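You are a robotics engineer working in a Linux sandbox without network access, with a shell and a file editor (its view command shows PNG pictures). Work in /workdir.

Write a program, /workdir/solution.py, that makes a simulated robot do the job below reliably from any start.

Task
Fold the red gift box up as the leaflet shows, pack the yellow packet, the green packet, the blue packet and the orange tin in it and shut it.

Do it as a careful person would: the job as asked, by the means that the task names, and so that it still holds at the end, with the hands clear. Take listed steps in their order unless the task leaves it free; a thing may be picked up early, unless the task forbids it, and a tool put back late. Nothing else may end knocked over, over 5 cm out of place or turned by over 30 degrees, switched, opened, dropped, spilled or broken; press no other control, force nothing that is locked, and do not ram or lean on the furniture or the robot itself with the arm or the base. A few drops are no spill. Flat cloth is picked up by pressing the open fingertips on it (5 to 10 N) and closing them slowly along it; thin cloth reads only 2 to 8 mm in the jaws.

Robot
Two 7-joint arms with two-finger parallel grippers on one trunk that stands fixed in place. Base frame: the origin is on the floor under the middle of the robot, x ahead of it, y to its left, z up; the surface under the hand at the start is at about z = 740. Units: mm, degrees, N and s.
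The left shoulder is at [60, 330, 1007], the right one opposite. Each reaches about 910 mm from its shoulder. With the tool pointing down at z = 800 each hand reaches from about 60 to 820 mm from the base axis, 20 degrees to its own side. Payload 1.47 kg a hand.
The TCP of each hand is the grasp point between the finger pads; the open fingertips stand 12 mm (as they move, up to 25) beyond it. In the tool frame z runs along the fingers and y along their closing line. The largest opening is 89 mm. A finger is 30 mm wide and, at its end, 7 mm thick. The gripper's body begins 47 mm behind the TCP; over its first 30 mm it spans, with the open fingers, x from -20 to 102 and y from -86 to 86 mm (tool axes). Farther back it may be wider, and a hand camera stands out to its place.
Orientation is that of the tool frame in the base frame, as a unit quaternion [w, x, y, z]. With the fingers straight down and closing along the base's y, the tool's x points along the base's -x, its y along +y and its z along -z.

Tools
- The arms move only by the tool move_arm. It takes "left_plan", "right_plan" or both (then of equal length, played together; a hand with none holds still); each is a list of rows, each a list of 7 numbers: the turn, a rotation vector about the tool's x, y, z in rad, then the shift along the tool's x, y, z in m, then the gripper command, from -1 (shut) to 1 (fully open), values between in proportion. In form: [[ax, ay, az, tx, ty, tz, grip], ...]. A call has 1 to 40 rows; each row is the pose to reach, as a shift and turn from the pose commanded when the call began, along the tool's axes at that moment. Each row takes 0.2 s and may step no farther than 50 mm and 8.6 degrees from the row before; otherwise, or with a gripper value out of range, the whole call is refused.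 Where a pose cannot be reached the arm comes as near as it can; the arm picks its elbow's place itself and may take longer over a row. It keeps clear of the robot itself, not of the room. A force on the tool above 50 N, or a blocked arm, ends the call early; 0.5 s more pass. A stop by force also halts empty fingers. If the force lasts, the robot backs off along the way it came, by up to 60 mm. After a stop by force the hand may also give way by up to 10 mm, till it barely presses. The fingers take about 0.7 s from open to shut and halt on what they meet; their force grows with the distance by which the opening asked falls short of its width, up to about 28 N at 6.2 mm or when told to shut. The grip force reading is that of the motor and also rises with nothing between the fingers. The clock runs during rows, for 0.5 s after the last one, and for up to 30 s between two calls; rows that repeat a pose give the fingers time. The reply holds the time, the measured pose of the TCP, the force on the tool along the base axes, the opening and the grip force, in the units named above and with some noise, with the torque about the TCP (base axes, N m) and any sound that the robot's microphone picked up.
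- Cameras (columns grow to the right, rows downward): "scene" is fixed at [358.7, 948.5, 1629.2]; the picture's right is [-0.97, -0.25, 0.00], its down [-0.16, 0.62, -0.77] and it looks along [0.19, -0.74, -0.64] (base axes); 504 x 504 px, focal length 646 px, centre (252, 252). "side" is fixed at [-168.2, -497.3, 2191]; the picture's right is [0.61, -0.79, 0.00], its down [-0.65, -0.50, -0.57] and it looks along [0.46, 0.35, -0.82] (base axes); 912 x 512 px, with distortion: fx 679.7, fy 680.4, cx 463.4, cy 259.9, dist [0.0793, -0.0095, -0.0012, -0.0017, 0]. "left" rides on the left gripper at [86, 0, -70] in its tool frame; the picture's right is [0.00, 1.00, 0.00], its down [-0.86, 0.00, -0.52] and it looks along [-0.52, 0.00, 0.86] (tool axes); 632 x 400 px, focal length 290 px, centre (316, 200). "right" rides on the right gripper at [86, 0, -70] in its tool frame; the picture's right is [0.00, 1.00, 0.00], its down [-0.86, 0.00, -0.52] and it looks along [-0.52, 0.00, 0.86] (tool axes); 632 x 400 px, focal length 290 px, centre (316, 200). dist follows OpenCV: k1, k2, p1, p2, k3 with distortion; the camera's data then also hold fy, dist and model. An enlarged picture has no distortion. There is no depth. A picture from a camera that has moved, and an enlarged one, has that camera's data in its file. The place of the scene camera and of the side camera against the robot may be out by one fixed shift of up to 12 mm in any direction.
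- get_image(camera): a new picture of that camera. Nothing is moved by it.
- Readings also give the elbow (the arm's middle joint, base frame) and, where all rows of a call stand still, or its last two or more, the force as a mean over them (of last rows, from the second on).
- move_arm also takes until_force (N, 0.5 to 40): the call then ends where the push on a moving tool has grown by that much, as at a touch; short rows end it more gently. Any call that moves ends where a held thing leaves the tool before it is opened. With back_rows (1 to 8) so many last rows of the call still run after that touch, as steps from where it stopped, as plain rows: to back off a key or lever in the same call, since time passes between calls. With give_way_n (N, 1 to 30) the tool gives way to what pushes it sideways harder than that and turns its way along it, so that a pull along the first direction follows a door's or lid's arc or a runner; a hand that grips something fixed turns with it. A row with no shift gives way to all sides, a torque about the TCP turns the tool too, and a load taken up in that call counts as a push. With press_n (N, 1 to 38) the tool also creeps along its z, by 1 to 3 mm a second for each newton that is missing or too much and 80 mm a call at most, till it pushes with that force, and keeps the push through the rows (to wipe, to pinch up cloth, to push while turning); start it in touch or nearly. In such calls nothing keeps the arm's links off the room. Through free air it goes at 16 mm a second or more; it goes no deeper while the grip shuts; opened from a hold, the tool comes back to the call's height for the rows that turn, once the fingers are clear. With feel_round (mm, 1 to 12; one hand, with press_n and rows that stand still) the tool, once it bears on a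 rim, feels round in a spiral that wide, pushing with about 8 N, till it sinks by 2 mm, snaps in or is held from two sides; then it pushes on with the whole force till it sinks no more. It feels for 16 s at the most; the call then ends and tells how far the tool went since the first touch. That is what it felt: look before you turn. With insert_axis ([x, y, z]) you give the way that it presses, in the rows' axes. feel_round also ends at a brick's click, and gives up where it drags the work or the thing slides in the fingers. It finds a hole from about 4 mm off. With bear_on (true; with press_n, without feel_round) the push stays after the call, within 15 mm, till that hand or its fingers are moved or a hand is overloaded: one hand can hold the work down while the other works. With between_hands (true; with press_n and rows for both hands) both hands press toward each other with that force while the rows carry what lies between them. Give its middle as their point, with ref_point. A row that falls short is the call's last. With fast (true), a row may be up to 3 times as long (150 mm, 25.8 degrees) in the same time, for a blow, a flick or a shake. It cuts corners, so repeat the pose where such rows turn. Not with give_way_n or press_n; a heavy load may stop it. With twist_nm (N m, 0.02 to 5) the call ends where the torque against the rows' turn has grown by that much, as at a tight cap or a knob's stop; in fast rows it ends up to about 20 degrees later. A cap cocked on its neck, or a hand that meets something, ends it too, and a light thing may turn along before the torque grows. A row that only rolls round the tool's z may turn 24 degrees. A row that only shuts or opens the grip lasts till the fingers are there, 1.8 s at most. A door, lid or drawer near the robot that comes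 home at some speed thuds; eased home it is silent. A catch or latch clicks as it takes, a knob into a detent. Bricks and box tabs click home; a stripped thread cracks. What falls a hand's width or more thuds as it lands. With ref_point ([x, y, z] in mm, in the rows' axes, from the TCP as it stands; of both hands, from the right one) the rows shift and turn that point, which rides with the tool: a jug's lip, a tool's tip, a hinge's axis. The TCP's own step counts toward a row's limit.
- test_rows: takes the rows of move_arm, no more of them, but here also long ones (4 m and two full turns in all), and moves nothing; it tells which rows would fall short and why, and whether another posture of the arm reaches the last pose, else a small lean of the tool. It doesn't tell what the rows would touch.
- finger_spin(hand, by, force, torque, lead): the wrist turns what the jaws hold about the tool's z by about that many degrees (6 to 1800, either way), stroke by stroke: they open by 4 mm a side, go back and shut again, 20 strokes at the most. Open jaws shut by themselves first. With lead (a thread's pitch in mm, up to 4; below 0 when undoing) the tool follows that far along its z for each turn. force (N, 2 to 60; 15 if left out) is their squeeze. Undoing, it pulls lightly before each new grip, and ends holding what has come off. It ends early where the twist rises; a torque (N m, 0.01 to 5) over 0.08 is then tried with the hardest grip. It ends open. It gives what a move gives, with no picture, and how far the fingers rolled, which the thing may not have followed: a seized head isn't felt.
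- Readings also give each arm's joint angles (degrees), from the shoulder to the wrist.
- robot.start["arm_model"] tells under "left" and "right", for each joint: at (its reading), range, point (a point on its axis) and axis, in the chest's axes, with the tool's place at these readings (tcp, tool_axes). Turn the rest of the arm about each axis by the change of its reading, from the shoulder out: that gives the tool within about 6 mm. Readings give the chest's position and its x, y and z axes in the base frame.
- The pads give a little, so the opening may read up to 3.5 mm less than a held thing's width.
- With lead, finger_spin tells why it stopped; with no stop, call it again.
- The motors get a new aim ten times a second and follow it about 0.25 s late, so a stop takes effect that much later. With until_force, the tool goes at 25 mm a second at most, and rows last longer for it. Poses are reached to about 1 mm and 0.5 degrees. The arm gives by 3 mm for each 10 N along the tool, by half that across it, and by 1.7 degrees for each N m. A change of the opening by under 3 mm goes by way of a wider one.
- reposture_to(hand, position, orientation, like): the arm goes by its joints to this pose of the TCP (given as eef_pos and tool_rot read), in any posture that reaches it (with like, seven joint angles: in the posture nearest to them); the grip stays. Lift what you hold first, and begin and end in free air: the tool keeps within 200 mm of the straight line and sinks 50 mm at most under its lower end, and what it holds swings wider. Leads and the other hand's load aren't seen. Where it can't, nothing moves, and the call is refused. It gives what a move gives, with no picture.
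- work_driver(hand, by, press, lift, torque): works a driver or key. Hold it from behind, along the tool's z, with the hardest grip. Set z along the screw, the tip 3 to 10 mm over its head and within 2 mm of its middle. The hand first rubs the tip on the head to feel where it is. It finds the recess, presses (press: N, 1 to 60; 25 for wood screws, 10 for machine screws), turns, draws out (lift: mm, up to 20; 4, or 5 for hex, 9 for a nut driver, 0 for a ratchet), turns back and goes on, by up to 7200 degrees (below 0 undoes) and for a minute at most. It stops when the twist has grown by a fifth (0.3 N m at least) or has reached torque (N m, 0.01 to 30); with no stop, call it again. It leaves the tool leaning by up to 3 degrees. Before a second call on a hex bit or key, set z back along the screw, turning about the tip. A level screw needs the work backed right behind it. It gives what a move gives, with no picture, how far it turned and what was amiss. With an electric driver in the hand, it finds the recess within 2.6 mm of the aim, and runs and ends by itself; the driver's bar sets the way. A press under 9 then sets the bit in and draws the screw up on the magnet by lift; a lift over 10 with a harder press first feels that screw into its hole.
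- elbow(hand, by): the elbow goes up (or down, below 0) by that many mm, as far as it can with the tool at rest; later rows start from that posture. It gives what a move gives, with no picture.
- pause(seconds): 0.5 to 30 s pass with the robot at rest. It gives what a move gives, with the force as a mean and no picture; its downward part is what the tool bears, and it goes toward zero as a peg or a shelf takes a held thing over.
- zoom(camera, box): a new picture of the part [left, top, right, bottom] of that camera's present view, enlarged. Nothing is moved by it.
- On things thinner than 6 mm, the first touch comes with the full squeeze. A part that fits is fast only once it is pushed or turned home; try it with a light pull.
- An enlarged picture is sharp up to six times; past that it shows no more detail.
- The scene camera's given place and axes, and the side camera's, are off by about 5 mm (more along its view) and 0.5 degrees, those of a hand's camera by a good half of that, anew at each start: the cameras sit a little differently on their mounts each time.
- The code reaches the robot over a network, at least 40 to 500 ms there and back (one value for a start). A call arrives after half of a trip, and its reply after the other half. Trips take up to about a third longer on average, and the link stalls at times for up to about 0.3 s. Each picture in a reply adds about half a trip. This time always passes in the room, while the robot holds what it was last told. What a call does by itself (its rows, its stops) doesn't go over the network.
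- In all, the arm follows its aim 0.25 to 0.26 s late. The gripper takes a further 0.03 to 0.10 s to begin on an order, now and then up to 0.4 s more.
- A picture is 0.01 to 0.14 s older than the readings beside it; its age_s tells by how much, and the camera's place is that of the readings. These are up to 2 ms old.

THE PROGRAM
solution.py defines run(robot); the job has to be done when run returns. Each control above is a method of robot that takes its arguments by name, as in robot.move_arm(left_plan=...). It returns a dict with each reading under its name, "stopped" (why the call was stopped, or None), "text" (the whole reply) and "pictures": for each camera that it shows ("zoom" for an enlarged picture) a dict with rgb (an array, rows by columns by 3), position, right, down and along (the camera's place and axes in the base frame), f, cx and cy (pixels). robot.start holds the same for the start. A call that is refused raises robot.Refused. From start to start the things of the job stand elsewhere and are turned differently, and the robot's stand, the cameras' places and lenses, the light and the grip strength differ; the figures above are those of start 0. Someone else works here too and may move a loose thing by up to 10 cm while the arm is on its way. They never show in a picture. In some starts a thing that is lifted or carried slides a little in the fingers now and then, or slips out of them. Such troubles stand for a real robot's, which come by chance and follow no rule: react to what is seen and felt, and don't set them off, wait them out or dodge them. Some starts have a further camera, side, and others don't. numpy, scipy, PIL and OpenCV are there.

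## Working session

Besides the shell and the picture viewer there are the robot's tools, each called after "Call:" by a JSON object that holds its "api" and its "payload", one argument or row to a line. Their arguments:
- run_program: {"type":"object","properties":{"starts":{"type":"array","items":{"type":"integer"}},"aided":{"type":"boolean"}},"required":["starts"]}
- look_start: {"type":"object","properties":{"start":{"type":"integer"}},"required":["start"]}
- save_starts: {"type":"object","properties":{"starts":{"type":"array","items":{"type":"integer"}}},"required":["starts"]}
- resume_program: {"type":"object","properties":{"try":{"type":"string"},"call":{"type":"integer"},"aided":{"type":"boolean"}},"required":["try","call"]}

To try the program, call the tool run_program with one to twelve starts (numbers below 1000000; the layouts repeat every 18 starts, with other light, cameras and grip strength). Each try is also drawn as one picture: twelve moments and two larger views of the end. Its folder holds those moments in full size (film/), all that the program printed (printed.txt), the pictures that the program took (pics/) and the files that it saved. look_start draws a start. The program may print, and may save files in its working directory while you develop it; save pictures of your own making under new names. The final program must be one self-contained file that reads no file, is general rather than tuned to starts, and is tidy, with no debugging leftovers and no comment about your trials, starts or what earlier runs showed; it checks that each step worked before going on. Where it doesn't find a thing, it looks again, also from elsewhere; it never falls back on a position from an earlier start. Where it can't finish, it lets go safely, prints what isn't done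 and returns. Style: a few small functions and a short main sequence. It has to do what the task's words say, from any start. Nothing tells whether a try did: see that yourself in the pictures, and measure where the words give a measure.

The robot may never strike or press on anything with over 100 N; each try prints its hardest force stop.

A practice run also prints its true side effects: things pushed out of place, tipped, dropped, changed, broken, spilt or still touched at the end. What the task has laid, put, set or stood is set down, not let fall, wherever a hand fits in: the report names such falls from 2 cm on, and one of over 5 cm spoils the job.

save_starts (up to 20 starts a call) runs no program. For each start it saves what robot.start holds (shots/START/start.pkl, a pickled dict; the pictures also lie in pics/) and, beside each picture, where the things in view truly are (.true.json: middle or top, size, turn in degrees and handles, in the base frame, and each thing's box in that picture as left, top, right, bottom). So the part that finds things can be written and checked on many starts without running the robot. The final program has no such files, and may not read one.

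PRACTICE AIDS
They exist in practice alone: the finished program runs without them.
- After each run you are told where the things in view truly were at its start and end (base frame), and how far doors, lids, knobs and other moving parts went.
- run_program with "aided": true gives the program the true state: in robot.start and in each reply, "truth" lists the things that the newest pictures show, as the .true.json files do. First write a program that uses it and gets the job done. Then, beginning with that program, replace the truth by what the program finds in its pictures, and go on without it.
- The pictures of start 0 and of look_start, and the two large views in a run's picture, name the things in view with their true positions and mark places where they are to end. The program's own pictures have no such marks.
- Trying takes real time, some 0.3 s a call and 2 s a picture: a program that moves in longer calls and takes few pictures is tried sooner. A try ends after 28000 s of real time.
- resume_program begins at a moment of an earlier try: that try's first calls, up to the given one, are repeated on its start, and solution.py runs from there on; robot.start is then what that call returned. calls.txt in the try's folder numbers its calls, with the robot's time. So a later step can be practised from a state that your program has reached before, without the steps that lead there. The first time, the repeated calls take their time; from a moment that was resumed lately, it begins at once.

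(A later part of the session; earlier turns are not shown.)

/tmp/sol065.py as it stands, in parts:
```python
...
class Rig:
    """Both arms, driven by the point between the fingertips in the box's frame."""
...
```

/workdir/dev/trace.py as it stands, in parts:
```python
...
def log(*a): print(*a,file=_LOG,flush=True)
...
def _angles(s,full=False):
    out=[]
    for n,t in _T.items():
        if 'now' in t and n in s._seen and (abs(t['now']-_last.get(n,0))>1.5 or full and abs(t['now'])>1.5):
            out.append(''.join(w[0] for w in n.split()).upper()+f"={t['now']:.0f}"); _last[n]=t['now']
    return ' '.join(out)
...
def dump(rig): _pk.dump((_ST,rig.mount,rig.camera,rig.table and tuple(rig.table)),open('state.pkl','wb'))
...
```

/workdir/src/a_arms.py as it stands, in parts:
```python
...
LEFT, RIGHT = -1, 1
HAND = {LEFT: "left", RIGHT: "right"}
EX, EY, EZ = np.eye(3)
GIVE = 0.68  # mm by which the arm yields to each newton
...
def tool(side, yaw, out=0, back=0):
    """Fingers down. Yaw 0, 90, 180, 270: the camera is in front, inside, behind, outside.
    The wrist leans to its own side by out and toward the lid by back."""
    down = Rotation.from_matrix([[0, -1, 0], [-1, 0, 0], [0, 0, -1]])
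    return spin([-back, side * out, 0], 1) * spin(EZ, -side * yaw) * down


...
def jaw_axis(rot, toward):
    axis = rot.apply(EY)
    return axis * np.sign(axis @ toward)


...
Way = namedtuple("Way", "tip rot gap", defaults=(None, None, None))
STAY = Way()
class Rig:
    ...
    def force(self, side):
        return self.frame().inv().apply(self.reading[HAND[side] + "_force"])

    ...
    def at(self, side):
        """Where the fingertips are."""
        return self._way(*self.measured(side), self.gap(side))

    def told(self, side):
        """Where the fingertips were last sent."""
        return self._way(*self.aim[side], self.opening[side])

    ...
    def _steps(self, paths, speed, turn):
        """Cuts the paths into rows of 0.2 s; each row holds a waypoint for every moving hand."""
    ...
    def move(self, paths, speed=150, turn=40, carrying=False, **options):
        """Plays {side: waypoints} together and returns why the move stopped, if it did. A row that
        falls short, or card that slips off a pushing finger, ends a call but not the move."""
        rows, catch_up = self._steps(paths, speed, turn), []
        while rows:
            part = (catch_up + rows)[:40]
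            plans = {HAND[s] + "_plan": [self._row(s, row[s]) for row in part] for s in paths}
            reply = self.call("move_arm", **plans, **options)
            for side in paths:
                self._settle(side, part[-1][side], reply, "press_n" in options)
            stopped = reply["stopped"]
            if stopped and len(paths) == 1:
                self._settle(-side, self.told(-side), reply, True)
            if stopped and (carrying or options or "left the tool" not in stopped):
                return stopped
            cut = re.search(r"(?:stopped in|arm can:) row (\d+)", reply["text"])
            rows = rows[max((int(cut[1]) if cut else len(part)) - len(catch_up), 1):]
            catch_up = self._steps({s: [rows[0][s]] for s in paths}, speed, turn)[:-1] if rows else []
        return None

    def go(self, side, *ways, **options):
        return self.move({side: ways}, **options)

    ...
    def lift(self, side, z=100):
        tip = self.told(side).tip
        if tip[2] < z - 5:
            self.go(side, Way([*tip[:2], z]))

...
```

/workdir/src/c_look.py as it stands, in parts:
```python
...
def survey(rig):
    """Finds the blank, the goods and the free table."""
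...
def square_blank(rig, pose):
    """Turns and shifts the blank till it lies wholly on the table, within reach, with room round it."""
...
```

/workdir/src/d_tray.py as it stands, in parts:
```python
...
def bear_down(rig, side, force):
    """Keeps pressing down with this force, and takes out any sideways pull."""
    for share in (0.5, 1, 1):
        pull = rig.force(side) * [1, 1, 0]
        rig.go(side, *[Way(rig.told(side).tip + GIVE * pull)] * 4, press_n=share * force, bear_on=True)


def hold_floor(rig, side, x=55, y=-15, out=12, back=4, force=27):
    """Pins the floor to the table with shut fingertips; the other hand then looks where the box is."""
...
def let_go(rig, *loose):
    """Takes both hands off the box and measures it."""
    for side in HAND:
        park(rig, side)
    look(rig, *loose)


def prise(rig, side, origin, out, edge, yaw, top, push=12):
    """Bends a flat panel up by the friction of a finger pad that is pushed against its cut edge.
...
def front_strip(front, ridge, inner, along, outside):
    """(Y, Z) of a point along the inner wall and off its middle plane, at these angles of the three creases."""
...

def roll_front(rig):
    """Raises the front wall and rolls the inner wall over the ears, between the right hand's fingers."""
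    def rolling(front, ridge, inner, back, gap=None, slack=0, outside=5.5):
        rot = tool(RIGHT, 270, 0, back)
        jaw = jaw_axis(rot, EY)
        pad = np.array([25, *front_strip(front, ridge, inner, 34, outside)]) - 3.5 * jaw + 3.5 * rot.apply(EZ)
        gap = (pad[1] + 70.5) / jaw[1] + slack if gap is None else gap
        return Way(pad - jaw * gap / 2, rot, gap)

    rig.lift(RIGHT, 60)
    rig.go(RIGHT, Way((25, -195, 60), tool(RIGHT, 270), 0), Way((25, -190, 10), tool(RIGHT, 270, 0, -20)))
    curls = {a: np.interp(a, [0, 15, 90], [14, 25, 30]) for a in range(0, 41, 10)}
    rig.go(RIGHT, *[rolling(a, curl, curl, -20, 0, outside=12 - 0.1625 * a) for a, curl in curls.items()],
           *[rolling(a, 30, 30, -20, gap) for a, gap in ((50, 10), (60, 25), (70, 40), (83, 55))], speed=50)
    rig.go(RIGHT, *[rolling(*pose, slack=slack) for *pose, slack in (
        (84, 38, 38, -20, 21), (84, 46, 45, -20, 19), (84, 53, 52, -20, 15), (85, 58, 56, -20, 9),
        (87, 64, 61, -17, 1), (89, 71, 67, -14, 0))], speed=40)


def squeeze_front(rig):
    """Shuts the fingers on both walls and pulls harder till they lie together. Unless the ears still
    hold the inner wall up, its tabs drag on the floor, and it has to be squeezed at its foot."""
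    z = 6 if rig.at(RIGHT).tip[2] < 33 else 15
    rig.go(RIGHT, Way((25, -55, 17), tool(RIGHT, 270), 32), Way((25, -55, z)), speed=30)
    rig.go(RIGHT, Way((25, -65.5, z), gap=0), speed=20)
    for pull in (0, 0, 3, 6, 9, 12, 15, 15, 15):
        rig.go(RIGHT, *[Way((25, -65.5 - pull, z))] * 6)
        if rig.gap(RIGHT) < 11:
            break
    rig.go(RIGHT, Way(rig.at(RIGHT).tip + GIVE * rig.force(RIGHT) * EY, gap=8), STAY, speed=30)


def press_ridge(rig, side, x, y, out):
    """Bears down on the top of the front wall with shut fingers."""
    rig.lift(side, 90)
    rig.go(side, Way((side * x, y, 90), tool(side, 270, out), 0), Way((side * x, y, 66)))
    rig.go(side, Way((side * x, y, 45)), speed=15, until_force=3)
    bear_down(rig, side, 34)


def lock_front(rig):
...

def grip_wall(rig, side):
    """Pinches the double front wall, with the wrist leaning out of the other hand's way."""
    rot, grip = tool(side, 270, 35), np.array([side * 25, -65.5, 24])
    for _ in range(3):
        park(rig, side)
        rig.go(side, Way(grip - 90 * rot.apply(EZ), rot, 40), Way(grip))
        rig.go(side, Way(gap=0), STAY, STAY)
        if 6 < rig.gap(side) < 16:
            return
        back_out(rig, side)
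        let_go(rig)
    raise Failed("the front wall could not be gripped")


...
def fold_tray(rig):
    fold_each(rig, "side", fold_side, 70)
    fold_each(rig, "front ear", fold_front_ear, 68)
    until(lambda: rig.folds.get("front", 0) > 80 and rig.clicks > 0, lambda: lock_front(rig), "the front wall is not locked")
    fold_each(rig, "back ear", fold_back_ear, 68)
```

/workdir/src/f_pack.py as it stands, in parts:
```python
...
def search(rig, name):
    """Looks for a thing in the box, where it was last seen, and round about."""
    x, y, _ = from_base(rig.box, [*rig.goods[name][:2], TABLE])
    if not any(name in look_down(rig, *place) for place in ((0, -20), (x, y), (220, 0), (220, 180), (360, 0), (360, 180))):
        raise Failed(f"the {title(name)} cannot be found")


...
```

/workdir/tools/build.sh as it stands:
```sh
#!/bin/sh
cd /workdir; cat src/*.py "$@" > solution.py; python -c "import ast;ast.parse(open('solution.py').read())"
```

```bash
cd /workdir; NOBOX=1 tools/seg 067_start4 150 188 170; echo; NOBOX=1 tools/seg 067_start5 122 160 170
```

```text
#150 bear_down:655 l(-71 -59 58)F(-3 0 36)g0 r(61 -59 57)F(4 -1 34)g0 IW=103
#151 lock_front:828 l(-69 -69 83)F(0 -0 -0)g0 r(68 -68 71)F(-1 -1 -0)g0 FW=52 WT=40 LFE=84 IW=70 LS=81 RFE=84 RS=81
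#152 park:462 l(-70 -69 119)F(-1 -0 1)g0 
#154 park:462 r(69 -68 119)F(1 0 -0)g0 
LOOK #157 let_go:676 at (564 212 -87) q=0.95 err (-1.5 2.1 -0.2) front wall=50/52 | FW=52 WT=40 LFE=84 IW=70 LS=81 RFE=84 RS=81
#158 hold_floor:662 l(-62 25 14)F(-1 0 0)g0 
#159 hold_floor:663 l(-62 25 7)F(-0 -0 1)g0 
#160 bear_down:655 l(-62 25 5)F(-2 -0 15)g0 
#161 bear_down:655 l(-62 25 5)F(-3 -4 33)g0 
#162 bear_down:655 l(-62 25 5)F(-1 0 31)g0 
LOOK #163 hold_floor:666 at (564 213 -87) q=0.96 err (-0.6 1.7 -0.1) | FW=52 WT=40 LFE=84 IW=70 LS=81 RFE=84
#164 roll_front:781 l(-62 24 5)F(1 3 30)g0 r(27 -190 12)F(0 1 -1)g0 
#165 roll_front:783 l(-62 24 5)F(-1 3 31)g0 r(26 -76 70)F(0 0 1)g55 
#166 roll_front:785 l(-62 24 5)F(-1 3 29)g0 r(24 -48 44)F(6 -2 22)g38 FW=91 LFE=96 IW=63 LS=84 RFE=130 RS=93
#167 squeeze_front:794 l(-62 24 5)F(-1 0 33)g0 r(24 -44 46)F(7 0 32)g36 
!! #168 squeeze_front:795 stopped in row 3 (right hand): the arm was blocked; the commanded pose is now the measured one
#168 squeeze_front:795 l(-61 24 5)F(0 -0 33)g0 r(24 -40 51)F(-0 2 2)g0 FW=84 LFE=88 IW=69 RFE=111 RS=88
!! #169 squeeze_front:797 stopped in row 1 (right hand): the held thing left the tool; the commanded pose is now the measured one
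#170 squeeze_front:797 l(-58 21 5)F(1 -5 34)g0 r(25 -55 25)F(-2 14 9)g0 FW=90 WT=60 IW=115 LS=88 RFE=90
#171 squeeze_front:800 l(-58 21 5)F(2 -5 34)g0 r(26 -44 25)F(2 2 2)g7 FW=88 WT=57 IW=98
#172 press_ridge:805 l(-62 15 70)F(-0 0 1)g0 FW=86 WT=51 IW=90
#173 press_ridge:806 l(-71 -59 68)F(-1 1 0)g0 WT=49 IW=88
#174 press_ridge:807 l(-72 -60 45)F(0 0 0)g0 
#175 bear_down:655 l(-65 -59 29)F(-0 1 1)g0 IW=93
#176 bear_down:655 l(-56 -58 8)F(-3 -3 10)g0 WT=51
#177 bear_down:655 l(-56 -58 8)F(-6 -10 36)g0 
#178 lock_front:826 l(-55 -58 8)F(-6 -10 34)g0 r(24 -46 24)F(-0 -0 0)g28 
#179 press_ridge:805 l(-55 -58 8)F(-5 -10 36)g0 r(25 -46 89)F(1 0 0)g28 
#180 press_ridge:806 l(-55 -57 8)F(-6 -10 35)g0 r(62 -61 66)F(-0 0 -0)g0 
#181 press_ridge:807 l(-55 -57 8)F(-5 -8 34)g0 r(62 -62 44)F(-0 0 1)g0 
#182 bear_down:655 l(-55 -57 8)F(-5 -7 34)g0 r(55 -62 21)F(0 -0 -1)g0 
#183 bear_down:655 l(-55 -57 8)F(-4 -8 34)g0 r(50 -58 6)F(6 -3 15)g0 IW=95
#184 bear_down:655 l(-55 -57 8)F(-5 -8 35)g0 r(50 -58 6)F(10 -6 32)g0 
#185 lock_front:828 l(-55 -66 37)F(-0 0 1)g0 r(57 -67 28)F(-1 0 0)g0 FW=52 WT=40 LFE=84 IW=70 LS=81 RFE=84 RS=81
#186 park:462 l(-56 -66 120)F(0 1 0)g0 
#188 park:462 r(57 -67 118)F(-1 1 -1)g0 

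#122 prise:696 l(-62 25 5)F(0 2 32)g0 r(10 -137 3)F(1 -0 2)g85 
#123 prise:699 l(-62 25 5)F(-0 3 30)g0 r(9 -128 3)F(2 -10 5)g88 
#124 prise:704 l(-62 25 5)F(1 2 30)g0 r(10 -125 16)F(3 -10 1)g87 IW=5 WT=5 FW=3
#125 prise:707 l(-62 26 5)F(-0 4 32)g0 r(10 -89 48)F(5 -6 9)g88 IW=20 WT=54 FW=-0
#126 prise:710 l(-62 26 5)F(1 3 31)g0 r(11 -135 13)F(0 -0 -0)g85 IW=4 WT=19
#127 roll_front:780 l(-62 26 5)F(1 3 30)g0 r(11 -137 62)F(-0 -0 0)g85 
#128 roll_front:781 l(-62 26 5)F(-0 3 30)g0 r(27 -191 10)F(-0 -0 -1)g0 
#129 roll_front:783 l(-62 26 5)F(1 3 32)g0 r(24 -75 71)F(2 -1 3)g56 RFE=87 LFE=87 IW=14 WT=46 FW=79
#130 roll_front:785 l(-62 26 5)F(1 3 30)g0 r(23 -52 31)F(1 -3 9)g34 RFE=92 LS=90 LFE=93 IW=23 RS=90 WT=98 FW=91
!! #131 squeeze_front:794 stopped in row 4 (right hand): the held thing left the tool; the commanded pose is now the measured one
#131 squeeze_front:794 l(-62 25 5)F(1 3 31)g0 r(24 -52 15)F(1 1 0)g34 IW=48
#132 squeeze_front:795 l(-62 25 5)F(-0 2 32)g0 r(24 -58 15)F(2 6 11)g22 RFE=90 LFE=90 IW=63 FW=89
#133 squeeze_front:797 l(-62 25 5)F(-0 3 31)g0 r(24 -59 15)F(3 5 10)g22 WT=95
#134 squeeze_front:797 l(-62 25 5)F(1 2 31)g0 r(24 -59 15)F(2 4 10)g22 IW=66
#135 squeeze_front:797 l(-62 25 5)F(1 3 32)g0 r(24 -59 15)F(1 8 11)g22 IW=68 WT=93
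#136 squeeze_front:797 l(-62 25 5)F(1 2 33)g0 r(24 -61 15)F(0 9 11)g21 IW=73 WT=89
#137 squeeze_front:797 l(-61 24 5)F(-0 0 32)g0 r(23 -63 15)F(-2 11 6)g19 IW=82 WT=84
#138 squeeze_front:797 l(-61 23 5)F(1 -1 34)g0 r(23 -66 15)F(-3 13 7)g18 IW=88 WT=80
#139 squeeze_front:797 l(-60 22 5)F(0 -3 34)g0 r(23 -69 15)F(-3 14 6)g16 IW=95 WT=75
#140 squeeze_front:797 l(-60 22 5)F(0 -5 34)g0 r(23 -71 15)F(-0 10 7)g12 IW=106 WT=70
#141 squeeze_front:797 l(-60 21 5)F(0 -3 35)g0 r(22 -72 14)F(-0 10 9)g9 IW=109
#142 squeeze_front:800 l(-60 22 5)F(1 -2 35)g0 r(22 -71 14)F(3 -6 1)g10 LS=89 IW=101 RS=89 WT=78
#143 press_ridge:805 l(-64 17 69)F(0 -0 -0)g0 
#144 press_ridge:806 l(-73 -71 67)F(0 0 0)g0 
#145 press_ridge:807 l(-72 -70 58)F(-0 -2 2)g0 
!! #146 bear_down:655 heard: click, click
#146 bear_down:655 l(-71 -69 57)F(-5 -5 16)g0 WT=80
#147 bear_down:655 l(-70 -69 57)F(-8 -5 35)g0 r(23 -65 14)F(2 3 0)g10 FW=90
#148 bear_down:655 l(-71 -70 57)F(-1 -2 36)g0 
#149 lock_front:826 l(-70 -69 57)F(-1 -1 36)g0 r(22 -66 15)F(0 -1 0)g29 IW=99
#150 press_ridge:805 l(-70 -69 56)F(0 -2 36)g0 r(22 -67 90)F(-0 0 -1)g29 
#151 press_ridge:806 l(-70 -69 56)F(-0 -1 35)g0 r(61 -71 67)F(0 0 0)g0 
#152 press_ridge:807 l(-70 -69 56)F(-0 -1 36)g0 r(62 -72 55)F(-0 -1 0)g0 
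#153 bear_down:655 l(-71 -69 56)F(-1 -1 36)g0 r(61 -71 53)F(9 -7 15)g0 
#154 bear_down:655 l(-71 -69 56)F(-1 0 34)g0 r(61 -71 53)F(9 -7 34)g0 WT=82
!! #155 bear_down:655 stopped in row 4 (right hand): the force on the tool passed its limit at 50 N (the readings are from after the stop); the commanded pose is now the 
#155 bear_down:655 l(-71 -68 57)F(-1 -2 4)g0 r(63 -75 45)F(0 0 1)g0 IW=90 WT=89
#156 lock_front:828 l(-70 -68 80)F(0 0 0)g0 r(62 -75 68)F(0 -0 0)g0 
#157 park:462 l(-70 -68 119)F(-0 0 0)g0 
#159 park:462 r(62 -76 119)F(0 0 -0)g0 
```

```bash
cd /workdir; NOBOX=1 tools/seg 067_start4 119 149 150; for s in 2 14 17; do echo == $s; grep -E "prise:70[47].*r\(1?[0-9] |roll_front:78[35]|squeeze|click|press_ridge:807|bear_down:655<press|lock_front:82" runs/067_start$s/log.txt | sed -E 's/ box \(.*//; s/<[a-z_]*//; s/l\(-6[0-9] 2[0-9] 5\)F\([^)]*\)g0//; s/ t[0-9]+ / /' | cut -c1-140; done
```

```text
#119 bear_down:655 l(-62 26 5)F(-1 -0 33)g0 
LOOK #120 hold_floor:666 at (559 216 -89) q=0.96 err (-1.6 1.6 -0.1) | LFE=84 LS=81 RFE=84 RS=79
#121 prise:695 l(-62 26 5)F(-0 0 32)g0 r(10 -137 27)F(-0 0 1)g85 
#122 prise:696 l(-62 26 5)F(-1 -1 33)g0 r(10 -138 3)F(-0 -1 -0)g85 
#123 prise:699 l(-62 26 5)F(-0 -1 31)g0 r(8 -127 3)F(3 -8 7)g87 
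#124 prise:703 l(-62 26 5)F(-1 -0 32)g0 r(8 -126 2)F(6 -12 7)g88 
#125 prise:704 l(-62 27 5)F(-1 1 32)g0 r(9 -124 13)F(3 -12 1)g87 FW=2 WT=4 IW=4
#126 prise:707 l(-62 27 5)F(-1 2 31)g0 r(9 -91 46)F(3 -6 8)g87 FW=-0 WT=26 IW=46
#127 prise:710 l(-62 27 5)F(-1 2 30)g0 r(9 -137 12)F(0 1 0)g85 WT=8 IW=18
#128 roll_front:780 l(-62 27 5)F(-1 2 30)g0 r(10 -137 60)F(-0 0 1)g85 
#129 roll_front:781 l(-62 27 5)F(-1 2 30)g0 r(24 -189 10)F(0 0 0)g0 
#130 roll_front:783 l(-62 27 5)F(-0 2 30)g0 r(24 -75 69)F(1 -1 2)g56 FW=86 WT=19 LFE=89 IW=33 RFE=88
#131 roll_front:785 l(-62 27 5)F(-0 3 30)g0 r(23 -50 44)F(10 -7 25)g36 FW=91 WT=15 LFE=92 IW=92 RFE=92
#132 squeeze_front:794 l(-62 27 5)F(-2 2 29)g0 r(23 -49 39)F(11 -7 30)g39 WT=17 IW=103 RS=82
#133 squeeze_front:795 l(-62 27 5)F(-1 3 29)g0 r(23 -54 39)F(7 0 27)g25 WT=23 IW=108 LS=83
#134 squeeze_front:797 l(-62 27 5)F(-2 2 29)g0 r(23 -57 34)F(5 -0 22)g20 WT=30 LFE=90 IW=117 LS=85 RFE=90 RS=85
#135 squeeze_front:797 l(-62 27 5)F(-1 3 31)g0 r(23 -61 28)F(3 -2 16)g11 WT=50 IW=124 LS=87 RS=87
#136 squeeze_front:797 l(-62 27 5)F(-1 2 31)g0 r(23 -62 26)F(0 1 14)g9 WT=59 IW=121
#137 squeeze_front:800 l(-62 27 5)F(-1 2 30)g0 r(23 -61 26)F(1 -2 1)g11 WT=53
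#138 press_ridge:805 l(-63 19 89)F(-0 0 -1)g0 
#139 press_ridge:806 l(-73 -60 67)F(0 -1 -0)g0 WT=55
#140 press_ridge:807 l(-72 -60 61)F(-1 0 1)g0 
#141 bear_down:655 l(-72 -58 60)F(-2 -6 18)g0 WT=60
#142 bear_down:655 l(-71 -58 59)F(-5 -8 36)g0 IW=119
#143 bear_down:655 l(-71 -58 59)F(-0 0 35)g0 WT=61
#144 lock_front:826 l(-72 -59 58)F(-1 -0 35)g0 r(23 -60 27)F(0 0 0)g29 WT=70 IW=105
#145 press_ridge:805 l(-72 -59 58)F(-1 0 36)g0 r(22 -61 91)F(1 1 1)g29 
#146 press_ridge:806 l(-72 -59 58)F(-1 0 35)g0 r(63 -61 67)F(-1 -0 -0)g0 
#147 press_ridge:807 l(-72 -59 58)F(-0 -0 35)g0 r(63 -61 58)F(-0 0 -0)g0 
#148 bear_down:655 l(-72 -59 58)F(-2 -1 35)g0 r(60 -58 57)F(7 -4 17)g0 
#149 bear_down:655 l(-72 -58 58)F(-2 2 34)g0 r(61 -58 56)F(11 -7 33)g0 
== 2
  #131 prise:704  r(11 -124 15)F(2 -9 1)g87 IW=4 WT=4 FW=4
  #132 prise:707  r(11 -89 46)F(6 -7 10)g88 IW=44 WT=30 FW=-0
  #136 roll_front:783  r(25 -74 69)F(-1 -1 3)g56 RFE=88 IW=33 WT=23 FW=83 LFE=88
  #137 roll_front:785  r(25 -49 40)F(10 -7 33)g37 RFE=92 IW=91 WT=21 FW=91 LFE=92
  #138 squeeze_front:794  r(24 -47 35)F(10 -6 34)g43 IW=102 RS=82 LS=82
  #139 squeeze_front:795  r(25 -53 33)F(9 -1 33)g29 RFE=90 IW=108 WT=30 FW=89 LFE=90 RS=84 LS=84
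  #140 squeeze_front:797  r(25 -58 29)F(9 -4 28)g19 IW=115 WT=40 RS=86 LS=86
  #141 squeeze_front:797  r(25 -62 25)F(6 -5 18)g9 IW=121 WT=58 FW=91 RS=88 LS=88
  #142 squeeze_front:800  r(26 -62 24)F(-1 2 0)g11 WT=51
  #145 press_ridge:807 l(-72 -61 61)F(-1 0 0)g0 
  #146 bear_down:655 l(-71 -59 60)F(-4 -4 13)g0 WT=58
!! #147 bear_down:655 heard: click, click
  #147 bear_down:655 l(-70 -56 56)F(-6 -2 28)g0 IW=100 WT=80
  #148 bear_down:655 l(-70 -55 55)F(-1 -2 34)g0 IW=97 WT=84
  #149 lock_front:826 l(-70 -56 55)F(-4 -3 36)g0 r(25 -63 24)F(0 0 -1)g30 IW=91 WT=90 RS=89 LS=89
  #152 press_ridge:807 l(-70 -55 54)F(-1 -1 35)g0 r(62 -60 55)F(-0 -0 -0)g0 
  #153 bear_down:655 l(-70 -55 54)F(-1 -1 35)g0 r(61 -59 54)F(6 -3 17)g0 
  #154 bear_down:655 l(-70 -55 54)F(-2 0 34)g0 r(61 -59 54)F(8 -9 35)g0 
  #155 bear_down:655 l(-70 -55 54)F(-2 -1 35)g0 r(61 -59 54)F(1 0 34)g0 
  #156 lock_front:828 l(-70 -65 83)F(1 -0 -1)g0 r(66 -66 78)F(0 0 -1)g0 
== 14
  #156 prise:704  r(12 -125 15)F(2 -10 -0)g87 IW=4 WT=4 FW=4
  #157 prise:707  r(11 -90 46)F(3 -7 10)g88 IW=43 WT=31 FW=-0
  #161 roll_front:783  r(26 -75 70)F(-0 -1 3)g56 LFE=88 RFE=88 IW=31 WT=23 FW=84
  #162 roll_front:785  r(25 -50 40)F(9 -7 29)g38 LFE=92 RFE=92 IW=90 FW=91
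  #163 squeeze_front:794  r(25 -49 34)F(8 -6 31)g42 LS=83 RS=83 IW=104
  #164 squeeze_front:795  r(25 -54 32)F(4 5 25)g32 LFE=90 RFE=90 IW=109 WT=31 FW=89
  #165 squeeze_front:797  r(25 -60 26)F(4 -1 18)g17 LS=87 RS=87 IW=116 WT=46
  #166 squeeze_front:797  r(25 -63 23)F(5 -4 14)g9 IW=121 WT=59
  #167 squeeze_front:800  r(27 -63 23)F(-1 3 0)g12 IW=122 WT=52
  #170 press_ridge:807 l(-71 -61 61)F(-0 -0 1)g0 
  #171 bear_down:655 l(-71 -60 59)F(-4 -4 15)g0 WT=59
!! #172 bear_down:655 heard: click, click
  #172 bear_down:655 l(-71 -58 56)F(-7 -7 32)g0 LS=89 RS=89 IW=99 WT=81
  #173 bear_down:655 l(-71 -59 55)F(-3 -1 36)g0 IW=94 WT=87
  #174 lock_front:826 l(-71 -59 55)F(-3 -0 36)g0 r(26 -64 23)F(-1 1 0)g30 IW=90 WT=91
  #177 press_ridge:807 l(-71 -58 54)F(-3 -0 34)g0 r(63 -62 56)F(-0 -0 -0)g0 
  #178 bear_down:655 l(-70 -58 54)F(-2 0 34)g0 r(60 -61 54)F(5 -4 17)g0 
  #179 bear_down:655 l(-70 -58 54)F(-3 3 34)g0 r(60 -60 54)F(9 -6 33)g0 
  #180 bear_down:655 l(-70 -58 54)F(-3 1 34)g0 r(60 -61 54)F(2 -1 35)g0 WT=94
  #181 lock_front:828 l(-71 -68 80)F(0 -0 0)g0 r(66 -68 77)F(-0 -1 -0)g0 IW=86
== 17
  #149 prise:704  r(9 -123 14)F(3 -11 0)g88 IW=4 FW=3 WT=4
  #150 prise:707  r(9 -89 46)F(3 -6 8)g88 IW=52 FW=-0 WT=23
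  #154 roll_front:783  r(24 -73 68)F(-0 -1 2)g55 LFE=89 IW=38 RFE=89 FW=86 WT=17
  #155 roll_front:785  r(24 -48 43)F(10 -8 33)g38 LFE=92 IW=91 RFE=92 FW=91
  #156 squeeze_front:794  r(24 -46 39)F(10 -8 35)g43 IW=102 WT=16
  #157 squeeze_front:795  r(24 -53 37)F(11 -3 36)g26 IW=108 RS=84 WT=23 LS=84
  #158 squeeze_front:797  r(24 -56 33)F(8 -3 28)g22 LFE=90 IW=115 RS=85 RFE=90 WT=30 LS=85
  #159 squeeze_front:797  r(24 -61 25)F(6 -6 19)g10 IW=124 RS=87 WT=55 LS=87
  #160 squeeze_front:800  r(26 -61 23)F(-0 4 1)g12 WT=51
  #163 press_ridge:807 l(-72 -57 60)F(-0 1 0)g0 WT=56
  #164 bear_down:655 l(-67 -55 49)F(-3 1 8)g0 
  #165 bear_down:655 l(-66 -52 48)F(-7 -9 33)g0 IW=110 WT=70
  #166 bear_down:655 l(-66 -53 48)F(-2 -1 34)g0 IW=107 WT=73
!! #167 lock_front:826 heard: click, click
  #167 lock_front:826 l(-67 -52 46)F(-2 1 35)g0 r(25 -63 24)F(-0 -1 -1)g30 IW=91 RS=89 WT=89 LS=89
  #170 press_ridge:807 l(-67 -52 46)F(-1 1 35)g0 r(62 -62 56)F(0 -0 1)g0 
  #171 bear_down:655 l(-67 -52 46)F(-1 2 36)g0 r(60 -60 55)F(6 -4 16)g0 WT=91
  #172 bear_down:655 l(-67 -52 45)F(-2 3 34)g0 r(60 -60 54)F(12 -8 34)g0 IW=87 WT=94
  #173 bear_down:655 l(-67 -52 45)F(-2 1 36)g0 r(60 -61 54)F(0 0 34)g0 
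  #174 lock_front:828 l(-66 -61 73)F(1 1 -0)g0 r(66 -68 72)F(0 0 -1)g0 
```

```bash
cd /workdir
python - <<'E'
import re
p='src/a_arms.py'; s=open(p).read()
old=s[s.index("            cut = re.search("):s.index("            catch_up = self._steps(")]
new='''            cut = re.search(r"(?:stopped in|arm can:) row (\\d+)", reply["text"])
            played = max((int(cut[1]) if cut else len(part)) - len(catch_up), 1)
            rows = rows[min(played, len(rows) - 1) if stopped else played:]
'''
s=s.replace(old,new); open(p,'w').write(s)
p='src/d_tray.py'; s=open(p).read()
a=s.index("def roll_front"); b=s.index("def grip_wall")
new='''def roll_front(rig):
    """Raises the front wall and rolls the inner wall over the ears, between the right hand's fingers."""
    def rolling(front, ridge, inner, back, gap=None, slack=0, outside=5.5):
        rot = tool(RIGHT, 270, 0, back)
        jaw = jaw_axis(rot, EY)
        pad = np.array([25, *front_strip(front, ridge, inner, 34, outside)]) - 3.5 * jaw + 3.5 * rot.apply(EZ)
        gap = (pad[1] + 70.5) / jaw[1] + slack if gap is None else gap
        return Way(pad - jaw * gap / 2, rot, gap)

    rolls = ((84, 38, 38, -20, 21), (84, 46, 45, -20, 19), (84, 53, 52, -20, 15), (85, 58, 56, -20, 9),
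             (87, 64, 61, -17, 1), (89, 71, 67, -14, 0))
    rig.lift(RIGHT, 60)
    if rig.folds.get("front", 0) > 25:  # rolled already, but not locked
        rig.go(RIGHT, Way((25, -100, 120), tool(RIGHT, 270, 0, -25), 85), Way((25, -95, 58)))
        rig.go(RIGHT, Way((25, -33, 58)), *[rolling(*pose) for *pose, _ in rolls], speed=40)
        return
    rig.go(RIGHT, Way((25, -195, 60), tool(RIGHT, 270), 0), Way((25, -190, 10), tool(RIGHT, 270, 0, -20)))
    curls = {a: np.interp(a, [0, 15, 90], [14, 25, 30]) for a in range(0, 41, 10)}
    rig.go(RIGHT, *[rolling(a, curl, curl, -20, 0, outside=12 - 0.1625 * a) for a, curl in curls.items()],
           *[rolling(a, 30, 30, -20, gap) for a, gap in ((50, 10), (60, 25), (70, 40), (83, 55))], speed=50)
    rig.go(RIGHT, *[rolling(*pose, slack=slack) for *pose, slack in rolls], speed=40)


def ease(rig, side, gap=None):
    """Takes the load off a hand."""
    for _ in range(2):
        rig.go(side, Way(rig.told(side).tip + GIVE * rig.force(side), gap=gap), STAY, speed=30)


def squeeze_walls(rig, y, z, lifting):
    """Shuts the fingers on both walls and pulls harder till they lie together, then only guides them."""
    rig.go(RIGHT, Way((25, y, z), gap=0), speed=20)
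    for pull in (0, 0, 3, 6, 9, 12, 14, 14, 14, 14):
        rig.go(RIGHT, *[Way((25, y - pull, z + lifting * min(pull + 2, 8)))] * 6)
        if rig.gap(RIGHT) < 10.5:
            break
    ease(rig, RIGHT, 8)


def press_ridge(rig, side, x, y, out):
    """Bears down on the top of the front wall, with the edge of a finger across it."""
    rig.lift(side, 90)
    rig.go(side, Way((side * x, y, 90), tool(side, 180, out), 0), Way((side * x, y, 66)))
    rig.go(side, Way((side * x, y, 45)), speed=15, until_force=3)
    bear_down(rig, side, 35)


def seat_tabs(rig):
    """The left hand bears on the wall while the right one slides down it and leads the tabs to their slots.
    Unless the ears still hold the inner wall up, its tabs drag on the floor and it is lifted a little."""
    low = rig.at(RIGHT).tip[2] < 35
    rig.go(RIGHT, Way((25, -55, 17), tool(RIGHT, 270), 32), Way((25, -55, 6 if low else 15)), STAY, speed=30)
    squeeze_walls(rig, -65.5, 6 if low else 15, low)
    for _ in range(4):
        press_ridge(rig, LEFT, 72, rig.at(RIGHT).tip[1], 22)
        if not rig.clicks:
            rig.go(RIGHT, Way(rig.at(RIGHT).tip * [1, 1, 0] - 8 * EZ), STAY, STAY, STAY, speed=15)
        ease(rig, RIGHT)
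        if rig.clicks:
            return
        ease(rig, LEFT)
        squeeze_walls(rig, *rig.at(RIGHT).tip[1:], True)


def lock_front(rig):
    """Rolls the front strip up into a double wall and presses its tabs home."""
    def edge(angle):
        return front_strip(0, 0.52 * angle, 0.48 * angle, 46.5, 0) * [-1, 1]

    hold_floor(rig, LEFT, 62, 25, 10, 18, 30)
    if rig.folds.get("inner", 0) < 18 and not prise(rig, RIGHT, 10 * EX, -EY, edge, 270, 80):
        return let_go(rig, "inner")
    roll_front(rig)
    seat_tabs(rig)
    y = rig.at(RIGHT).tip[1]
    rig.go(RIGHT, Way(gap=min(rig.gap(RIGHT) + 20, 85)), STAY)
    if rig.clicks:
        press_ridge(rig, RIGHT, 62, y, 14)
    rig.move({side: [Way(rig.at(side).tip + h * EZ) for h in (0, 25)] for side in HAND}, speed=40)
    rig.folds.update(zip(("front", "ridge", "inner"), (90, 85, 95) if rig.clicks else (55, 45, 70)))
    rig.folds.update({(name, side): 89 if rig.clicks else 83 for name in ("side", "front ear") for side in HAND})
    let_go(rig, "front")


'''
s=s[:a]+new+s[b:]; open(p,'w').write(s)
E
ls dev; cat tools/state.py; cat dev/x*.py | tail -30
```

```text
cal.py
cal2.py
survey.py
t1.py
trace.py
x1.py
# state.py RUNDIR CALL -> dev/state.py (the Rig's state after that call)
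import sys,pickle,glob,base64,zlib
st,mount,camera,table=pickle.load(open(glob.glob('/workdir/runs/'+sys.argv[1])[0]+'/state.pkl','rb')); n=int(sys.argv[2])
print('next:',st[n]['who']); open('/workdir/dev/state.py','w').write('_STATE=%r\n'%base64.b64encode(zlib.compress(pickle.dumps((st[n],mount,camera,table,n)))))

def zoom(rig,cam,P,half):
    p=rig.robot.get_image(camera=cam)['pictures'][cam]; d=to_base(rig.box,P)-p['position']; z=d@p['along']
    u,v=p['cx']+p['f']*(d@p['right'])/z,p['cy']+p['f']*(d@p['down'])/z
    rig.call('zoom',camera=cam,box=[int(u-half),int(v-half),int(u+half),int(v+half)])
def run(robot):
    rig=Rig(robot); rig.box=np.array([469.3,153,-90.2]); _N[0]=121
    rig.aim={h:rig.measured(h) for h in HAND}; rig.opening={LEFT:0,RIGHT:55}
    def rolling(front, ridge, inner, back, gap=None, slack=0, outside=5.5):
        rot = tool(RIGHT, 270, 0, back)
        jaw = jaw_axis(rot, EY)
        pad = np.array([25, *front_strip(front, ridge, inner, 34, outside)]) - 3.5 * jaw + 3.5 * rot.apply(EZ)
        gap = (pad[1] + 70.5) / jaw[1] + slack if gap is None else gap
        return Way(pad - jaw * gap / 2, rot, gap)
    rig.go(RIGHT,STAY)
    for ps in (((84, 38, 38, -20, 21), (84, 46, 45, -20, 19)), ((84, 53, 52, -20, 15), (85, 58, 56, -20, 9)),((87, 64, 61, -17, 1), (89, 71, 67, -14, 0))):
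        rig.go(RIGHT, *[rolling(*pose, slack=slack) for *pose, slack in ps], speed=40)
    r=tool(RIGHT,270)
    def low(y,z,gap=None): g=y+70.5; return Way((25,y-g/2,z),r,g)
    rig.go(RIGHT, low(-39,17), low(-40,6), speed=30); log('low',_angles(rig,True))
    rig.go(RIGHT, Way((25,-61,6),r,0), STAY,STAY,speed=20); log('closed',_angles(rig,True),rig.reading['right_gripper_force'])
    for y in (-65,-69,-73,-77):
        if rig.gap(RIGHT)<14: break
        rig.go(RIGHT, Way((25,y,7)), STAY,speed=15); log('pull',_angles(rig,True))
    if rig.gap(RIGHT)<14:
        press_ridge(rig, {LEFT: 72}, 22, 36)
```

```bash
cd /workdir; python - <<'E'
p='src/d_tray.py'; s=open(p).read()
a=s.index("def squeeze_walls"); b=s.index("def lock_front")
new='''def squeeze_walls(rig):
    """Shuts the fingers on both walls and pulls harder till they lie together. While the ears hold the
    inner wall up, it is pushed down; otherwise its tabs drag on the floor, and it is lifted a little."""
    z, lift = (6, 8) if rig.at(RIGHT).tip[2] < 35 else (15, 0)
    rig.go(RIGHT, Way((25, -55, 17), tool(RIGHT, 270), 32), Way((25, -55, z)), STAY, speed=30)
    rig.go(RIGHT, Way((25, -65.5, z), gap=0), speed=20)
    for pull in (0, 0, 3, 6, 9, 12, 14, 14, 14, 14):
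        rig.go(RIGHT, *[Way((25, -65.5 - pull, z + min(pull + 2, lift)))] * 6)
        if rig.gap(RIGHT) < 10.5:
            return


def press_ridge(rig, side, x, y, out):
    """Bears down on the top of the front wall, with the edge of a finger across it."""
    rig.lift(side, 90)
    rig.go(side, Way((side * x, y, 90), tool(side, 180, out), 0), Way((side * x, y, 66)))
    rig.go(side, Way((side * x, y, 45)), speed=15, until_force=3)
    bear_down(rig, side, 35)


def seat_tabs(rig):
    """The left hand bears on the wall while the right one slides down it and leads the tabs to their slots."""
    for _ in range(4):
        ease(rig, RIGHT, 8)
        press_ridge(rig, LEFT, 72, rig.at(RIGHT).tip[1], 22)
        if not rig.clicks:
            rig.go(RIGHT, Way(rig.at(RIGHT).tip * [1, 1, 0] - 8 * EZ), STAY, STAY, STAY, speed=15)
        ease(rig, RIGHT)
        if rig.clicks:
            return
        rig.lift(LEFT, 70)
        rig.go(RIGHT, Way(gap=0), *[STAY] * 10)


'''
s=s[:a]+new+s[b:]
s=s.replace("    roll_front(rig)\n    seat_tabs(rig)","    roll_front(rig)\n    squeeze_walls(rig)\n    seat_tabs(rig)")
open(p,'w').write(s)
E
cat > dev/t2.py <<'E'

def fold_back_ear(rig, side): raise SystemError
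def run(robot):
    rig=Rig(robot)
    try:
        square_blank(rig,survey(rig)); fold_tray(rig)
    except SystemError: log('END',_angles(rig,True))
    except Failed as e: log('FAILED',e)
    finally: dump(rig)
E
cat > tools/lock <<'E'
#!/bin/sh
for d in /workdir/runs/$1_start${2:-*}; do echo == $d; grep -E "roll_front:.*FW=9|squeeze|ease|seat_tabs|click|!!|bear_down:[0-9]*<press|lock_front:.*l\(.*r\(|END|FAIL" $d/log.txt | sed -E 's/ box \(.*//; s/:[0-9]+<[a-z_]*//; s/l\(-[56][0-9] [12][0-9] [56]\)F\([^)]*\)g0//; s/ t[0-9]+ / /; s/ [LR](FE|S)=[0-9]+//g; s/^ *//; s/squeeze_walls/sq/; s/bear_down/bd/' | cut -c1-110; done
E
chmod +x tools/lock; tools/build.sh dev/trace.py dev/t2.py
```

```text
(no output)
```

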